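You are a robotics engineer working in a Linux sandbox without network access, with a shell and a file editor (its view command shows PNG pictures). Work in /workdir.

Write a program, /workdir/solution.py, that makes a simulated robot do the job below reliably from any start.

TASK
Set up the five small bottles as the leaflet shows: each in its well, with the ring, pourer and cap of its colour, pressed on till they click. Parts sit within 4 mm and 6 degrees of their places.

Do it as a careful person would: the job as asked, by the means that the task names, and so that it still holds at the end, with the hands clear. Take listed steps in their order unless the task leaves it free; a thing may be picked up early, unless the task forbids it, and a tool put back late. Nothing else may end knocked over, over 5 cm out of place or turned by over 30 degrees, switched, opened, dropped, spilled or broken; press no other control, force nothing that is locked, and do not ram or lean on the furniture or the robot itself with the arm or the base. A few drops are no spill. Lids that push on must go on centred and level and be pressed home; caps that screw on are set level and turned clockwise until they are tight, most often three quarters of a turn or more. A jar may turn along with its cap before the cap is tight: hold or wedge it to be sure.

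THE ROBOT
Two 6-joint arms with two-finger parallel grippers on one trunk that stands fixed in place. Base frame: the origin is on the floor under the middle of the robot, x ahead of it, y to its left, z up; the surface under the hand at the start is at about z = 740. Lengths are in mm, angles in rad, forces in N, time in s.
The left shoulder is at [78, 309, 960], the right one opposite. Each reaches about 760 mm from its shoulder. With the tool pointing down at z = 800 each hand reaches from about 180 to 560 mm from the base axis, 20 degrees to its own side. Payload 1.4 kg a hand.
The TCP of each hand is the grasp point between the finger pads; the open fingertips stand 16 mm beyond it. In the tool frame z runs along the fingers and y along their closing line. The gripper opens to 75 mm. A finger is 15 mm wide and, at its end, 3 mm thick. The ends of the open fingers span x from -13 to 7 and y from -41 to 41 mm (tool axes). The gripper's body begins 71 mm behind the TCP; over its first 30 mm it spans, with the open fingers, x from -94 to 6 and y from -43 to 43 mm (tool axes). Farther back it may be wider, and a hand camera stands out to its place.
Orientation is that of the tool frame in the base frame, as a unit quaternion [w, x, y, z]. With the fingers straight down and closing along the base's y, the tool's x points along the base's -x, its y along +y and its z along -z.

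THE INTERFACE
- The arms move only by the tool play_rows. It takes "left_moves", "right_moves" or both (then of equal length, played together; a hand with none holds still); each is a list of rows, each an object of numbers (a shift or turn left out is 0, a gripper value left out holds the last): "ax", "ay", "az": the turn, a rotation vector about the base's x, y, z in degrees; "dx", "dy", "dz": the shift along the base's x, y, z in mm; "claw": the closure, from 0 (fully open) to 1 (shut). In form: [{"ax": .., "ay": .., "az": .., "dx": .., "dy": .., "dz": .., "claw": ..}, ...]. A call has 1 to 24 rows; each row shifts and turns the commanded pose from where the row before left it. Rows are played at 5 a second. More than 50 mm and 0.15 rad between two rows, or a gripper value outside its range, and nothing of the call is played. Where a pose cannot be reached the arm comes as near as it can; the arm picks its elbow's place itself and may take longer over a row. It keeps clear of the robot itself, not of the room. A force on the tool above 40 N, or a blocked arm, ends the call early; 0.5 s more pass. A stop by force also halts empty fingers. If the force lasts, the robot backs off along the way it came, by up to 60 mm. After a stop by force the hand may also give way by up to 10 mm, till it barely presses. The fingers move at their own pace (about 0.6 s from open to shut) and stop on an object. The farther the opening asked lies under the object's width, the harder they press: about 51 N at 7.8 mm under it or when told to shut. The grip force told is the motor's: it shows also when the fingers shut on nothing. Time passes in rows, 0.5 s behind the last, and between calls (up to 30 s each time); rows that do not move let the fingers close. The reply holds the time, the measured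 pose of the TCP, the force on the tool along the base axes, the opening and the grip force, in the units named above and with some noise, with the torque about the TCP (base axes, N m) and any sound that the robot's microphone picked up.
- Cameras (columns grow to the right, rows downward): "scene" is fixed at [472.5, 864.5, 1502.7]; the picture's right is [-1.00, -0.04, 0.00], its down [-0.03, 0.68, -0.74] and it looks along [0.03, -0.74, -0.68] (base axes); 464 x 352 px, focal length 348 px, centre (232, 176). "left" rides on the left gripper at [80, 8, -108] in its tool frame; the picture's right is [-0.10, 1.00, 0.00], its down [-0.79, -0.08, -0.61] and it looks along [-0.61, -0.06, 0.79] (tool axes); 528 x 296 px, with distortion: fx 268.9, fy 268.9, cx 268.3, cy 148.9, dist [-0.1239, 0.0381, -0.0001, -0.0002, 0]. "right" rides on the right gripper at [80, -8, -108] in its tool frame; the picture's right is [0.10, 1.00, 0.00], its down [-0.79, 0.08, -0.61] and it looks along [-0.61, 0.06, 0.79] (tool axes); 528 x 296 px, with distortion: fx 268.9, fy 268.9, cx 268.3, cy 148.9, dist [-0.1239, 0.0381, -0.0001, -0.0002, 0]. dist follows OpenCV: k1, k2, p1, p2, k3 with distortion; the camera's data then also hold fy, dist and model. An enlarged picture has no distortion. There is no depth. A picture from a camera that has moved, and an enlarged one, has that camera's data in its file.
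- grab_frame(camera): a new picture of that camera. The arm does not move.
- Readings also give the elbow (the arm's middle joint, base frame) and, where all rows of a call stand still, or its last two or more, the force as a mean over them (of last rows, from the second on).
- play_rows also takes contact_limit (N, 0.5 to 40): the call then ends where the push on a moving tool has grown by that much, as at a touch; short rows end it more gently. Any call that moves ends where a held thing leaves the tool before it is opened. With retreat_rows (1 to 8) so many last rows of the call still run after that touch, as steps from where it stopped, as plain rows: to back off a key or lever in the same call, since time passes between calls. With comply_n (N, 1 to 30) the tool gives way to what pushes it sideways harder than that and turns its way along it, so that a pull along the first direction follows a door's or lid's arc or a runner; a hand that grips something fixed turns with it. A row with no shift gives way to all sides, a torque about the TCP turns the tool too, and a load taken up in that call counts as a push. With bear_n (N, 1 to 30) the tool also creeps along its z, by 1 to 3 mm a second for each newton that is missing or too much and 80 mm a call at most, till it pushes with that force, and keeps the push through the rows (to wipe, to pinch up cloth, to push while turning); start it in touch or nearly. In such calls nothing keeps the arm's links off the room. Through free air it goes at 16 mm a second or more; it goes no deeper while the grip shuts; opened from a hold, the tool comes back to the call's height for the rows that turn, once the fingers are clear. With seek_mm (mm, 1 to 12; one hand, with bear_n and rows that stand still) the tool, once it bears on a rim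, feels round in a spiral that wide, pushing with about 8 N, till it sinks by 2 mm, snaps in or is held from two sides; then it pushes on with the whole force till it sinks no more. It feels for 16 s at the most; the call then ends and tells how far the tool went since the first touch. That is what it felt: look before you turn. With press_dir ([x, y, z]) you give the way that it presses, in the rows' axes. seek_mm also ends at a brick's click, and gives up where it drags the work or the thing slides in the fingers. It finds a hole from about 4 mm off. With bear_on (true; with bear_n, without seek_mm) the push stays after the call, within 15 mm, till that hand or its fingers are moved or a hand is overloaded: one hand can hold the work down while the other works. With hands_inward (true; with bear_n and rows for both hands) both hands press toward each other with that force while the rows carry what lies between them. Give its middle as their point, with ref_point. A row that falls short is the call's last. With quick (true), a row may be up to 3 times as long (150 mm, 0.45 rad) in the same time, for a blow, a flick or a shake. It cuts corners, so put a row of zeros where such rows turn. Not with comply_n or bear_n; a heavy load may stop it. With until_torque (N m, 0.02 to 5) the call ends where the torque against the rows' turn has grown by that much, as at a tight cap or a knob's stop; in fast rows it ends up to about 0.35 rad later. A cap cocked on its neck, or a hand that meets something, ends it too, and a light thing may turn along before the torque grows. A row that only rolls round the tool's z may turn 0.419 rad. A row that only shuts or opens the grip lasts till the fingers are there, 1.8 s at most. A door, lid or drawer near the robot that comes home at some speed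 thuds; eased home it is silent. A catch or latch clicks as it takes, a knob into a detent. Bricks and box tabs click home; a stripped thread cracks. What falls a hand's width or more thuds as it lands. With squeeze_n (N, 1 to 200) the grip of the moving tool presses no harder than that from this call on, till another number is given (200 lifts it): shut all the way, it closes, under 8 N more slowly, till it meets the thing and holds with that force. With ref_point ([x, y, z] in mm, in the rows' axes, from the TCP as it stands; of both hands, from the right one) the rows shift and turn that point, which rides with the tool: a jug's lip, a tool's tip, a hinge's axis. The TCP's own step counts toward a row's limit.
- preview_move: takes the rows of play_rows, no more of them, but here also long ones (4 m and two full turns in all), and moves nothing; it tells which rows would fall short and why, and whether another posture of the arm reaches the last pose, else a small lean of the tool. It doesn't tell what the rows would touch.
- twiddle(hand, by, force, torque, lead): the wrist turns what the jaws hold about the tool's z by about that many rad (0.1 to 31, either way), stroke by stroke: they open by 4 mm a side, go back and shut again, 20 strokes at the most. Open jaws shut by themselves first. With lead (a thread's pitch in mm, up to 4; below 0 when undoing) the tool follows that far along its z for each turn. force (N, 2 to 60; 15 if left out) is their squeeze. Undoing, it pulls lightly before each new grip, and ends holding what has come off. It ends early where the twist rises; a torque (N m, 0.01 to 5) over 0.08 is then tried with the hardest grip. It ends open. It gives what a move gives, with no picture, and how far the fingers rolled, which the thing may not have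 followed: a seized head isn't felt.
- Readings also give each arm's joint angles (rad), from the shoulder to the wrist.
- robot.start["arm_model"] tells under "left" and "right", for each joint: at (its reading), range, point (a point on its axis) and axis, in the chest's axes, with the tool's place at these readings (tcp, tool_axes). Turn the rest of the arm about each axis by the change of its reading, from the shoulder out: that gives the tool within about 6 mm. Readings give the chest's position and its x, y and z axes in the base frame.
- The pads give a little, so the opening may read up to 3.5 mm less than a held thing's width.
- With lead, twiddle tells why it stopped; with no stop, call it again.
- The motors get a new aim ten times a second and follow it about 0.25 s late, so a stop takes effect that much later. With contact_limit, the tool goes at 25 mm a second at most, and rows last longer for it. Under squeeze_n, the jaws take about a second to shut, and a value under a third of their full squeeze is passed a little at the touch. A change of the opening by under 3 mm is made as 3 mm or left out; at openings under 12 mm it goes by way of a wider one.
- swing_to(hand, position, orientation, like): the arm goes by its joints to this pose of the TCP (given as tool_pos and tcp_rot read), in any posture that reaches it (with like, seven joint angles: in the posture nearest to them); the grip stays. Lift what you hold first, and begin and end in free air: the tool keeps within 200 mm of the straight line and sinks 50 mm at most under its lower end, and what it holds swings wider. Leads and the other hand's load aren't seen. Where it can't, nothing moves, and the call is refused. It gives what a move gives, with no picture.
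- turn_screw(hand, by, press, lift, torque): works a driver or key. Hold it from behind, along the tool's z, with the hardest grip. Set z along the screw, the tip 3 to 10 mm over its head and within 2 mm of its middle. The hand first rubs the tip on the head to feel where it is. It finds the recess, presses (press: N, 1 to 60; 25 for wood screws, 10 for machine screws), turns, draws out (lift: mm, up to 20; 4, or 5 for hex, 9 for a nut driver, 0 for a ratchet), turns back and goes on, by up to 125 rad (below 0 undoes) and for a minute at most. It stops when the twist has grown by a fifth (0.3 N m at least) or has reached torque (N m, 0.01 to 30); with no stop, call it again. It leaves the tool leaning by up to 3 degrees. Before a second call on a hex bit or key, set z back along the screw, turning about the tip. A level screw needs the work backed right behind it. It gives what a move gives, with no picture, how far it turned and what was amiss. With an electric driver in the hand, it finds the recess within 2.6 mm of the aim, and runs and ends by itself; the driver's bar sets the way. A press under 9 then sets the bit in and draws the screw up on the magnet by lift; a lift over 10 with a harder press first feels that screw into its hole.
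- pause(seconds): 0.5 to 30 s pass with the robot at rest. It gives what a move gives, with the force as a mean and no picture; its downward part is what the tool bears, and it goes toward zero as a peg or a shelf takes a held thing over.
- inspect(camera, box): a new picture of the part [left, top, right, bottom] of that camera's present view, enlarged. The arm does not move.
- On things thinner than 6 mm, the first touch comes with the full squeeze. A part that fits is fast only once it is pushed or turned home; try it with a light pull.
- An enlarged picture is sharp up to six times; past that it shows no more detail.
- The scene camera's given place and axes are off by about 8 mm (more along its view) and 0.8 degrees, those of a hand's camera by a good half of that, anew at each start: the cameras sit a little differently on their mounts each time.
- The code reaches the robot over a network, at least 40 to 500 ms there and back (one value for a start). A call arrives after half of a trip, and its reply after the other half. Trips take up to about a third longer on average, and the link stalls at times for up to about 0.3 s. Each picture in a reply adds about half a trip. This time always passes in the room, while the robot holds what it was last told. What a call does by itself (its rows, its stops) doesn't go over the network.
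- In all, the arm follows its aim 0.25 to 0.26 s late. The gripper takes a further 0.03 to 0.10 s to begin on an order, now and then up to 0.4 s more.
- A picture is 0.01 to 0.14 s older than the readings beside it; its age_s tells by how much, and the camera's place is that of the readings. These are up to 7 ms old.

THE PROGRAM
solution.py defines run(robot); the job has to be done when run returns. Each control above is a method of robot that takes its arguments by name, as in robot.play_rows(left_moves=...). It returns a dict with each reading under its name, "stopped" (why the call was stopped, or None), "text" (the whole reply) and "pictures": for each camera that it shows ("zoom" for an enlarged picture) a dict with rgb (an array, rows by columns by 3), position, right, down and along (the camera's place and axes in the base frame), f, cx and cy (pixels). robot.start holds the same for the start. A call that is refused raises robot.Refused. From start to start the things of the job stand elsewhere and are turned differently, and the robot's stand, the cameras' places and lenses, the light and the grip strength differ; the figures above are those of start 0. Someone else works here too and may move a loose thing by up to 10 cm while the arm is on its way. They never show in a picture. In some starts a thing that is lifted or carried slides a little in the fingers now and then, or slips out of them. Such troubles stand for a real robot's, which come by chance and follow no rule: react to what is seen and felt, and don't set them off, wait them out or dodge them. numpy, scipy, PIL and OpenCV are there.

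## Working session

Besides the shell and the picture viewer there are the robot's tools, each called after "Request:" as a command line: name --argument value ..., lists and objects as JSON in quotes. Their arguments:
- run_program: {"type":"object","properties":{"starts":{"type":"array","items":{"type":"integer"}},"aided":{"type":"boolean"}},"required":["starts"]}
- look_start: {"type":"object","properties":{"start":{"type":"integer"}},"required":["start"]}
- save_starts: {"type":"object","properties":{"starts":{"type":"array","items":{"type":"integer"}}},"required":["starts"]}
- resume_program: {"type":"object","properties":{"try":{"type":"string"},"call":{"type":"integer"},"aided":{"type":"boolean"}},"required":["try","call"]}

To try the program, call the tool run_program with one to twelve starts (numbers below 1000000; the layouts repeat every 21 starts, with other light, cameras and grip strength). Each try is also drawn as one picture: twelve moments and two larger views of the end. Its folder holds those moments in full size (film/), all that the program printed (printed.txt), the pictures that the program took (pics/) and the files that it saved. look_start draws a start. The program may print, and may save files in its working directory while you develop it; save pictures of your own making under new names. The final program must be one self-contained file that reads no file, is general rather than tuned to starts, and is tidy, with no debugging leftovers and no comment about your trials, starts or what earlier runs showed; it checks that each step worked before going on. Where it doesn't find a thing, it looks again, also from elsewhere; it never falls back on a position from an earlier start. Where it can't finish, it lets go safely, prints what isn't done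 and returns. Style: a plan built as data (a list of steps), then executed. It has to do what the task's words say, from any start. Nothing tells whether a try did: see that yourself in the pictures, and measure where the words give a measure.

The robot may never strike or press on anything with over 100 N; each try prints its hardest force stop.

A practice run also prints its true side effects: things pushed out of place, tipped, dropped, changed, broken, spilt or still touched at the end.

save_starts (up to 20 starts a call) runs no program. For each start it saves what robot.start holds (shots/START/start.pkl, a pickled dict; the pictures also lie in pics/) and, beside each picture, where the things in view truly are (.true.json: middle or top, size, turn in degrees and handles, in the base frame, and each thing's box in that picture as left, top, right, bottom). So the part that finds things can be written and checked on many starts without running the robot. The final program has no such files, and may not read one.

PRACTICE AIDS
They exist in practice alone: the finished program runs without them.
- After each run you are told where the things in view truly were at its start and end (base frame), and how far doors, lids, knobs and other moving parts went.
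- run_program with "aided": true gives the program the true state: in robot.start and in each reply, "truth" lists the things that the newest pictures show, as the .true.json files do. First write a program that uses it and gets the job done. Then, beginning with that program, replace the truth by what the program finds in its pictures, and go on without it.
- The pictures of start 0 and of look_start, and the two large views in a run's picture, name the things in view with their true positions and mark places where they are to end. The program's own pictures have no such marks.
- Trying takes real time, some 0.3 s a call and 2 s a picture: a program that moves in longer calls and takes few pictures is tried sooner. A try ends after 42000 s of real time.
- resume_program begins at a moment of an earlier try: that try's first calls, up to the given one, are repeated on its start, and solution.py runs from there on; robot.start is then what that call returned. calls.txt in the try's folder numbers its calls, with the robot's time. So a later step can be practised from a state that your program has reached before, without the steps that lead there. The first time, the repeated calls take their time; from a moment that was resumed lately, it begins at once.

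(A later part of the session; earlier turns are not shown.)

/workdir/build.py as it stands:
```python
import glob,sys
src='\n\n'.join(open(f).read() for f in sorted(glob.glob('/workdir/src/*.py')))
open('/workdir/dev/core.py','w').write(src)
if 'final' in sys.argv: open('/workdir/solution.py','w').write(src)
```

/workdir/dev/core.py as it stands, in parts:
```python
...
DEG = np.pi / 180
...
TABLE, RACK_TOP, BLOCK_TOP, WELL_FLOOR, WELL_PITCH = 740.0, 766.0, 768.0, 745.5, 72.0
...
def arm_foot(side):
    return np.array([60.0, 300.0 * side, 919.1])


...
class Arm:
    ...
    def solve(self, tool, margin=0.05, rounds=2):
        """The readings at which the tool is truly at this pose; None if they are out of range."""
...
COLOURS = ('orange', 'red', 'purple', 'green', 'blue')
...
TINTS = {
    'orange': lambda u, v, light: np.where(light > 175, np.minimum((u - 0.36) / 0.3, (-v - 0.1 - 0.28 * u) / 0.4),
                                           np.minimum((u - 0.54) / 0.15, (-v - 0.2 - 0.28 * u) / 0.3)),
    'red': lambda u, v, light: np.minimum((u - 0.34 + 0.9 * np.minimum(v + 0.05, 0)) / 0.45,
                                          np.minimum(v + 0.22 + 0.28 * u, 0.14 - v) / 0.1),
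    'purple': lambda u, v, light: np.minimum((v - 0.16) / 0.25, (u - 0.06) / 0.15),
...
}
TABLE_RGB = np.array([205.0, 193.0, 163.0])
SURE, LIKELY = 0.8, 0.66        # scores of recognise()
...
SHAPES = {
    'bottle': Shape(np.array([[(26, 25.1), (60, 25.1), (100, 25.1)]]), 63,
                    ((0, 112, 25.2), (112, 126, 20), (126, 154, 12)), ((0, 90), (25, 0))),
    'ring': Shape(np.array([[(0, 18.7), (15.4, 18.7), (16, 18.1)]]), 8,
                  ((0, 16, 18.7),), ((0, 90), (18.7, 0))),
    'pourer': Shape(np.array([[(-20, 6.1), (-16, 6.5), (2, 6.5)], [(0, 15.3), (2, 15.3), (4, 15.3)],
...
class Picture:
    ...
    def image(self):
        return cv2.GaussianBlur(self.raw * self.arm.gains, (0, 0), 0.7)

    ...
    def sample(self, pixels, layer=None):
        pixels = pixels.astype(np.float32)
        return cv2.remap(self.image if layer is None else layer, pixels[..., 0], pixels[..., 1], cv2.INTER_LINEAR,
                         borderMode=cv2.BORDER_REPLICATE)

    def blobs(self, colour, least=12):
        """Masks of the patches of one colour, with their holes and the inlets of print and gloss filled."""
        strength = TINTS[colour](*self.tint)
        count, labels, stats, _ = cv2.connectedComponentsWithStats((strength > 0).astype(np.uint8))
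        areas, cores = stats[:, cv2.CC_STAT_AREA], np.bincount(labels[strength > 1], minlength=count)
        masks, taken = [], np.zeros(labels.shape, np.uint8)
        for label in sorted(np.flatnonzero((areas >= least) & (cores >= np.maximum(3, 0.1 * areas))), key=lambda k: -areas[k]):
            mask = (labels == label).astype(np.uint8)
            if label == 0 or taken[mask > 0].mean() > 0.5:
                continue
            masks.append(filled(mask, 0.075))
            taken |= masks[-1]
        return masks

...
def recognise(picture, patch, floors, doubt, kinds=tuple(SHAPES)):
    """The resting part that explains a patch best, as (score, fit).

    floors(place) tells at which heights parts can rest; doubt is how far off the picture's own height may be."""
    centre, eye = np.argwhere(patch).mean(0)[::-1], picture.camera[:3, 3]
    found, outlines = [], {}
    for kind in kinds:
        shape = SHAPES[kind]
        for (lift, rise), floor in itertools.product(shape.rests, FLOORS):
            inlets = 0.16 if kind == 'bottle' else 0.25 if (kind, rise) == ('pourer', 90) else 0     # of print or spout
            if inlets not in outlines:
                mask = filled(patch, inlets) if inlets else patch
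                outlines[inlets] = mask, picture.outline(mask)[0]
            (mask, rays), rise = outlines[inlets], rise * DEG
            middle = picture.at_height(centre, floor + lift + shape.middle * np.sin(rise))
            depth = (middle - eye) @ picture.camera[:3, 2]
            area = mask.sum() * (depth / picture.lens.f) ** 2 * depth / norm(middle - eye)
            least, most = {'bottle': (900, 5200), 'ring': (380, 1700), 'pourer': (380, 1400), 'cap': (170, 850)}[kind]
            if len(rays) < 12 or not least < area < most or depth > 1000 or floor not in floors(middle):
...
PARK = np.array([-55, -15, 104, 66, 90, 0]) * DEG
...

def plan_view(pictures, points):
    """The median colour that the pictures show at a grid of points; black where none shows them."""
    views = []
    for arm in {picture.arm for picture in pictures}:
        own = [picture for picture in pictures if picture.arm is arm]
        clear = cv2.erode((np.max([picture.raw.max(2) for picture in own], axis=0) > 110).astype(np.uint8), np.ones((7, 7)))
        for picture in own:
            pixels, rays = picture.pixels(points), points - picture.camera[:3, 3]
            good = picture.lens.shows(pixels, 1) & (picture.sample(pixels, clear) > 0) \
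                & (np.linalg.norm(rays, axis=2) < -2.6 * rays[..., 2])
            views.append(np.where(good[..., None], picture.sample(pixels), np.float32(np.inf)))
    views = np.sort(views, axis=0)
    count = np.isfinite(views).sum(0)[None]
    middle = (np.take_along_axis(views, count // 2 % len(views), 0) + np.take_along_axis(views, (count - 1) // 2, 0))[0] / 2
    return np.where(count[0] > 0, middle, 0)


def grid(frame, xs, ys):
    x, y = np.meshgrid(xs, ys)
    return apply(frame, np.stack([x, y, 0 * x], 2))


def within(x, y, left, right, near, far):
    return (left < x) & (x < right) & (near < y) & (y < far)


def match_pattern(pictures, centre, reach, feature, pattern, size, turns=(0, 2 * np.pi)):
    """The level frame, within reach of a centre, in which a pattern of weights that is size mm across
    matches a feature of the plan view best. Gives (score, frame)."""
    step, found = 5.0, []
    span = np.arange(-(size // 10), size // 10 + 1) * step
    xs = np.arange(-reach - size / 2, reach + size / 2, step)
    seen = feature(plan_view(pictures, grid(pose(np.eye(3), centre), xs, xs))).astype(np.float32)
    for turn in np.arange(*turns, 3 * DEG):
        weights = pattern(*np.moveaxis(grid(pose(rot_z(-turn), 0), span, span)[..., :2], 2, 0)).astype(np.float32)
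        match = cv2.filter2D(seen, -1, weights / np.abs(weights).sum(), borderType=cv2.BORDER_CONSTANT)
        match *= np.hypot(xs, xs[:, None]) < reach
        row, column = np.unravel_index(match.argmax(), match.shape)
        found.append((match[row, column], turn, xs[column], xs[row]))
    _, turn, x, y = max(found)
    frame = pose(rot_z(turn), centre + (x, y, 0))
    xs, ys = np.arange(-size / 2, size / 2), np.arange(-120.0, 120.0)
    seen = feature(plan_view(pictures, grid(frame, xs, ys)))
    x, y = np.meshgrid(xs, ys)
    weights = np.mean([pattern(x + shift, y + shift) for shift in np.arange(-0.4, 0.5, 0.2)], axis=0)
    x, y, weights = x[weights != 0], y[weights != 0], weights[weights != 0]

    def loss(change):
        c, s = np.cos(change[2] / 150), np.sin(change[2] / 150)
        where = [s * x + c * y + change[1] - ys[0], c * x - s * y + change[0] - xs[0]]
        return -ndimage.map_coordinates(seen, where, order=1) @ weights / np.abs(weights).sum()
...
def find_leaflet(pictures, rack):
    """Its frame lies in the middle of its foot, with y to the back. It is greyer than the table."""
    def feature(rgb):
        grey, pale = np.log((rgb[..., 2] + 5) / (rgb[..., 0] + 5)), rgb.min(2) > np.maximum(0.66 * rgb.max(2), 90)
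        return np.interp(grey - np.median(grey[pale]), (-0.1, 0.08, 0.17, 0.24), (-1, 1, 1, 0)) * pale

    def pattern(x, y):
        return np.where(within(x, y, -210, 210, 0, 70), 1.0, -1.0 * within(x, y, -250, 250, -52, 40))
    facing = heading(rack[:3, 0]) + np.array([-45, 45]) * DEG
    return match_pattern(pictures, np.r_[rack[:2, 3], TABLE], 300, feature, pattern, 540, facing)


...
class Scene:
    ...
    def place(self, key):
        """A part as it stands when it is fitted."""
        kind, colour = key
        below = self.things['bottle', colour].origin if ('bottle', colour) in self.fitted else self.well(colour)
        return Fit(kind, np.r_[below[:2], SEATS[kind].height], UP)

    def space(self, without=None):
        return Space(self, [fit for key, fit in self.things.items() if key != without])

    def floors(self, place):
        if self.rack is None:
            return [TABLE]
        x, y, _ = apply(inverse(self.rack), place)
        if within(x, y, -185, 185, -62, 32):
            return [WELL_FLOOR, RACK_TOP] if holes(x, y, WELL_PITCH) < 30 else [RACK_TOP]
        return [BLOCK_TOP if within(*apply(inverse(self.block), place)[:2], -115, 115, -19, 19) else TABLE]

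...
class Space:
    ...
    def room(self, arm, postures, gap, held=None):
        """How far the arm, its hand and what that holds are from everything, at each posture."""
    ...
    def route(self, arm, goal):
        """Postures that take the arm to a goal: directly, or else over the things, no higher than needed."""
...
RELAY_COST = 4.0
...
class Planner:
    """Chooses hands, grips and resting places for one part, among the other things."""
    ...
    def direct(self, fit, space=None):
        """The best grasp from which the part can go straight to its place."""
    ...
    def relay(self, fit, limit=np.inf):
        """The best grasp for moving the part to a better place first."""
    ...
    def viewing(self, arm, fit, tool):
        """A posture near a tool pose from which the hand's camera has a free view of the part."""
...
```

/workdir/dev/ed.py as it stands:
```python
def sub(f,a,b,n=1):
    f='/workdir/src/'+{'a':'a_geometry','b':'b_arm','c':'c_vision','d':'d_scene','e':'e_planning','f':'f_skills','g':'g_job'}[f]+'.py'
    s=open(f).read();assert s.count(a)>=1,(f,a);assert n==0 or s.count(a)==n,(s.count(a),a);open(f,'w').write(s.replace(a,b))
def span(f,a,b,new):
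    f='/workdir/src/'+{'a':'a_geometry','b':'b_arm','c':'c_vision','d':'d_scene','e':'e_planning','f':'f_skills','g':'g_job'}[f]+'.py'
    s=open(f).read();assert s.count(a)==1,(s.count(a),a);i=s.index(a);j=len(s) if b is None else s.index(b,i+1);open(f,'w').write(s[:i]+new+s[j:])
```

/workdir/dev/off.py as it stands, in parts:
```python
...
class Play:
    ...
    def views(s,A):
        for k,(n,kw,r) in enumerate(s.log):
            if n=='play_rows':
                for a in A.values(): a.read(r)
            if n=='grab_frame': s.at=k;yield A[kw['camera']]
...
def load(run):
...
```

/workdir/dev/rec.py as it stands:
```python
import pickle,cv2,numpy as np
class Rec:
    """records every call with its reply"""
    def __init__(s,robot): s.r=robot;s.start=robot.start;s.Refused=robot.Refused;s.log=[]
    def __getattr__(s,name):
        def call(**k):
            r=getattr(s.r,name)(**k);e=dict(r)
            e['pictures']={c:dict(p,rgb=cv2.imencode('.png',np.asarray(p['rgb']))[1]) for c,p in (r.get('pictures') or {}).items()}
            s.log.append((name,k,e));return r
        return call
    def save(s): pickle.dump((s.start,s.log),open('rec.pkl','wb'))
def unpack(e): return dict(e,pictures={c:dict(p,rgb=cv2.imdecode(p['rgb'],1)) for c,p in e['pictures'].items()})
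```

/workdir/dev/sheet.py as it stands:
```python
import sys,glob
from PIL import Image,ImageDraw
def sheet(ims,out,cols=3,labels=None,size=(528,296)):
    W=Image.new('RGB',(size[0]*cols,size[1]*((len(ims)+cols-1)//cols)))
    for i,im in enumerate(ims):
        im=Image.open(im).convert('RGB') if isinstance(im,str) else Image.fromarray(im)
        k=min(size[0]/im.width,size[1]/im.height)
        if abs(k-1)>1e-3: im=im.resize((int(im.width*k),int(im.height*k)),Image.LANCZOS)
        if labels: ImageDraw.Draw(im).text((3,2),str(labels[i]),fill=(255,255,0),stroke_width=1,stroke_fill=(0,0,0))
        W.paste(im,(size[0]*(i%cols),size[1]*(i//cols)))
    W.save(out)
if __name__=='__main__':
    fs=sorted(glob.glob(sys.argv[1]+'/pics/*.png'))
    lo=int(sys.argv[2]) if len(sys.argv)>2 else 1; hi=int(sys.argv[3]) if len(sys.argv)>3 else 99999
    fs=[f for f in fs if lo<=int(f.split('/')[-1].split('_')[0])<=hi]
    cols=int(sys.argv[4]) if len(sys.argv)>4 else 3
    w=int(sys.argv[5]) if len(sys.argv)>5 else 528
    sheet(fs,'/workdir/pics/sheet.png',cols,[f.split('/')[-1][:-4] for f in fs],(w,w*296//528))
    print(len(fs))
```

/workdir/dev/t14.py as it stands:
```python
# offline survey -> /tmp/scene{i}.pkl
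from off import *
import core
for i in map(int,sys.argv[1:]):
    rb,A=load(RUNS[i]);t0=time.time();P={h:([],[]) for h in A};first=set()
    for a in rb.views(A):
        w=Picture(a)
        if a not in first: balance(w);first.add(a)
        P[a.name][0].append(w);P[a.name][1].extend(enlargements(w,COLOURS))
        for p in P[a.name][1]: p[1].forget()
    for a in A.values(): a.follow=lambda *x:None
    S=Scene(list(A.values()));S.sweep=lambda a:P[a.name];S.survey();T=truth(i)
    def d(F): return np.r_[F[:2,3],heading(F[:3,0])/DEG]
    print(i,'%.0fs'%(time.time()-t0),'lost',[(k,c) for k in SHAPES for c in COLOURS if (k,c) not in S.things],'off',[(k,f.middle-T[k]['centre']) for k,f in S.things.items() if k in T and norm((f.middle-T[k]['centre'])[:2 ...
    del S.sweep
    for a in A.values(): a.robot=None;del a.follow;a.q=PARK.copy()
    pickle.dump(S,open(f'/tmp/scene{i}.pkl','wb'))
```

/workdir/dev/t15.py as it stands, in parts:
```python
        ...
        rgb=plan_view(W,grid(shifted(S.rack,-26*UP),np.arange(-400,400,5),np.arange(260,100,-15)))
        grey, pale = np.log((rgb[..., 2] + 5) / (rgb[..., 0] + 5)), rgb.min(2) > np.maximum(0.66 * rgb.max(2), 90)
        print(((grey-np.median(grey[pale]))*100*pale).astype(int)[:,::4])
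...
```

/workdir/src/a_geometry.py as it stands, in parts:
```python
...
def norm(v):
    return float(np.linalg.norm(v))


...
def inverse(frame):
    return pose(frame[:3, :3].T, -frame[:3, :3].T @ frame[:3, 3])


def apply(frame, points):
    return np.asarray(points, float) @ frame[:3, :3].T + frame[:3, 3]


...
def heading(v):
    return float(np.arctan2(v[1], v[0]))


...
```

View /workdir/pics/sheet.png

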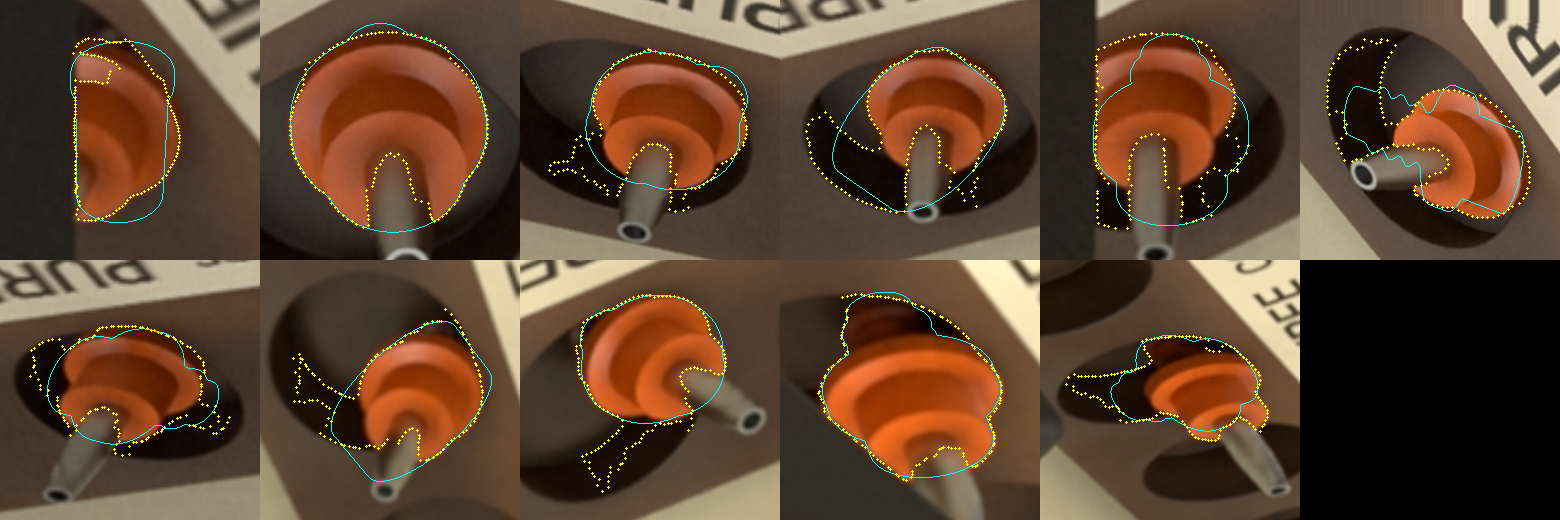

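```bash
cd /workdir; python3 - <<'E'
import sys;sys.path.insert(0,'dev')
from ed import *
sub('c',"        strength = TINTS[colour](*self.tint)\n","        strength = np.minimum(TINTS[colour](*self.tint), (self.image.max(2) - DARKEST[colour]) / 12)\n")
sub('c',"TABLE_RGB =","DARKEST = {'orange': 48, 'red': 36, 'purple': 12, 'green': 12, 'blue': 12}      # the rack is a dark orange\nTABLE_RGB =")
sub('c',"            inlets = 0.16 if kind == 'bottle' else 0.25 if (kind, rise) == ('pourer', 90) else 0     # of print or spout\n",
"""            in_hole = (kind, rise) == ('pourer', 90)
            if in_hole and floor != WELL_FLOOR:
                continue
            inlets = 0.16 if kind == 'bottle' else 0.25 if in_hole else 0       # left by the print, or by the spout
""")
sub('d',"        return [BLOCK_TOP if within(*apply(inverse(self.block), place)[:2], -115, 115, -19, 19) else TABLE]","        return [WELL_FLOOR, BLOCK_TOP] if within(*apply(inverse(self.block), place)[:2], -115, 115, -19, 19) else [TABLE]")
sub('d',"def plan_view(pictures, points):","def plan_view(pictures, points, pale=False):")
sub('d','''            views.append(np.where(good[..., None], picture.sample(pixels), np.float32(np.inf)))''','''            rgb = picture.sample(pixels)
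            good &= rgb.min(2) >= 0.64 * pale * rgb.max(2)
            views.append(np.where(good[..., None], rgb, np.float32(np.inf)))''')
sub('d',"size, turns=(0, 2 * np.pi)):","size, turns=(0, 2 * np.pi), pale=False):")
sub('d',"centre), xs, xs)))","centre), xs, xs), pale))");sub('d',"grid(frame, xs, ys)))","grid(frame, xs, ys), pale))")
sub('d',"540, facing)","540, facing, True)")
sub('d',"rgb.min(2) > np.maximum(0.66 * rgb.max(2), 90)","rgb.min(2) > 90")
sub('d','''black where none shows them."""''','''black where none shows them.

    With pale, strong colours do not count."""''')
E
python3 build.py; (python3 dev/t14.py 0 1 5 7 & python3 dev/t14.py 10 12 14 17; wait)
cat > dev/t16.py <<'E'
# offline planning test
from off import *
def desc(h): return 'none' if not h else '%s %4d c%.1f gap%.0f'%(h.arm.name[0].upper(),h.grip.slant,h.cost,h.gap)
for i in map(int,sys.argv[1:]):
    S=pickle.load(open(f'/tmp/scene{i}.pkl','rb'));S.failures=Counter();print('==',i)
    for kind in SHAPES:
        for c in COLOURS:
            k=(kind,c)
            if k in S.things:
                f=S.things[k];t0=time.time();P=Planner(S,k);d=P.direct(f);r=None
                if d.cost>RELAY_COST: r=P.relay(f)
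                h=d if r is None or d.cost<r.cost+RELAY_COST else r;t1=time.time();extra=''
                if h:
                    a=h.arm;a.gap=75
                    try:
                        q=P.viewing(a,f,h.tool);a.q=PARK.copy();p=S.space().route(a,q);extra='view %.0f route %d room %.0f'%(np.abs(q-a.solve(h.tool)).max()/DEG,len(p),S.space().room(a,p,75).min())
                    except Trouble as e: extra=str(e)
                if r is not None or d.cost>2.5 or 'view' not in extra: print('%-7s %-7s'%k,'r',[int(norm((f.origin-arm_foot(s))[:2])) for s in(1,-1)],'rack',apply(inverse(S.rack),f.middle)[:2].round(),'az %4.0f'%(heading(f.axis)/DEG),'| direct',desc(d),'| relay',desc(r) if r is not None else '-',extra,'%.1f+%.1fs'%(t1-t0,time.time()-t1))
            S.things[k]=S.place(k);S.fitted.add(k)
E
python3 dev/t16.py 0 1 5 7
```

```text
0 15s lost [] off [] leaf [ -5.63 158.96   0.69] table 3074 []
1 15s lost [] off [] leaf [  9.37 159.71   0.52] table 3051 []
5 14s lost [] off [] leaf [-56.87 157.08   2.56] table 3378 []
7 14s lost [('ring', 'green')] off [] leaf [  2.49 157.28   1.59] table 3346 []
10 15s lost [] off [] leaf [  0.67 158.33   1.5 ] table 3509 [(('pourer', 'purple'), (765.5, 1.5707963267948966))]
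12 13s lost [] off [] leaf [ -2.75 157.78   2.25] table 3878 []
14 16s lost [] off [] leaf [ -2.27 157.31   0.96] table 3417 [(('pourer', 'orange'), (765.5, 1.5707963267948966))]
17 15s lost [] off [] leaf [ -9.27 156.99   3.19] table 3534 []
== 0
ring    red     r [744, 1013] rack [-355.  120.] az  165 | direct none | relay none  0.2+0.0s
pourer  red     r [671, 296] rack [ 433. -126.] az  170 | direct none | relay R  -80 c1.3 gap34 view 21 route 28 room 21 0.6+0.0s
pourer  purple  r [631, 463] rack [252. -27.] az   15 | direct none | relay R  108 c1.5 gap40 view 50 route 37 room 38 0.6+0.0s
pourer  green   r [466, 387] rack [ 193. -186.] az   39 | direct none | relay L -108 c1.6 gap34 view 11 route 56 room 47 0.6+0.0s
cap     orange  r [669, 915] rack [-285.   74.] az   65 | direct none | relay none  0.2+0.0s
cap     red     r [512, 582] rack [ 40. -83.] az  175 | direct none | relay R  -55 c1.7 gap35 view 10 route 76 room 53 0.5+0.1s
== 1
ring    purple  r [695, 593] rack [248. 105.] az   66 | direct none | relay R   40 c1.0 gap55 view 17 route 38 room 34 0.5+0.0s
pourer  orange  r [417, 351] rack [ 265. -225.] az  161 | direct none | relay L -108 c1.4 gap34 view 11 route 54 room 61 0.8+0.0s
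pourer  purple  r [469, 533] rack [131. -93.] az -112 | direct none | relay R  -80 c2.0 gap27 view 15 route 47 room 22 0.6+0.0s
pourer  blue    r [705, 527] rack [332.  78.] az -129 | direct none | relay R  -80 c1.7 gap34 view 14 route 32 room 67 0.5+0.0s
cap     purple  r [464, 721] rack [-85. -97.] az  139 | direct none | relay L  -72 c1.4 gap35 view 10 route 29 room 38 0.4+0.0s
cap     green   r [632, 966] rack [-307.    2.] az  149 | direct none | relay L  -55 c4.5 gap35 view 13 route 36 room 57 0.3+0.0s
cap     blue    r [364, 675] rack [ -58. -194.] az -148 | direct none | relay L  -92 c1.1 gap35 view 14 route 29 room 66 0.5+0.0s
== 5
pourer  orange  r [610, 428] rack [355.  10.] az  -68 | direct none | relay R  108 c3.6 gap40 view 15 route 41 room 69 1.1+0.0s
pourer  red     r [636, 334] rack [458. -39.] az  144 | direct R   90 c3.7 gap40 | relay - view 20 route 55 room 68 0.1+0.0s
pourer  purple  r [337, 455] rack [ 166. -196.] az -142 | direct L   90 c3.3 gap40 | relay - view 18 route 59 room 17 0.1+0.0s
pourer  green   r [683, 371] rack [477.   8.] az -173 | direct none | relay R -108 c1.2 gap34 view 12 route 30 room 69 0.6+0.0s
pourer  blue    r [360, 381] rack [ 238. -215.] az  159 | direct none | relay L -108 c1.4 gap34 view 13 route 52 room 69 0.9+0.0s
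cap     orange  r [595, 847] rack [-124.   73.] az -113 | direct none | relay none  0.2+0.0s
cap     green   r [692, 1047] rack [-365.   66.] az  148 | direct none | relay none  0.2+0.0s
== 7
pourer  orange  r [585, 433] rack [293.  16.] az   -6 | direct R   98 c6.5 gap40 | relay R  128 c2.2 gap40 view 14 route 41 room 55 0.7+0.0s
cap     orange  r [539, 894] rack [-276.   14.] az  -11 | direct none | relay L  112 c0.8 gap35 view 13 route 36 room 59 0.3+0.0s
cap     red     r [388, 695] rack [ -94. -111.] az -179 | direct none | relay L  -72 c1.2 gap35 view 15 route 31 room 57 0.4+0.0s
cap     purple  r [281, 560] rack [   2. -209.] az  120 | direct none | relay L  -92 c1.0 gap35 view 18 route 41 room 73 0.6+0.0s
cap     green   r [516, 945] rack [-349.  -70.] az  -45 | direct L   82 c2.7 gap35 | relay - view 12 route 42 room 63 0.1+0.0s
cap     blue    r [320, 417] rack [ 156. -227.] az  162 | direct none | relay R  112 c1.2 gap35 view 13 route 56 room 27 0.8+0.0s
```

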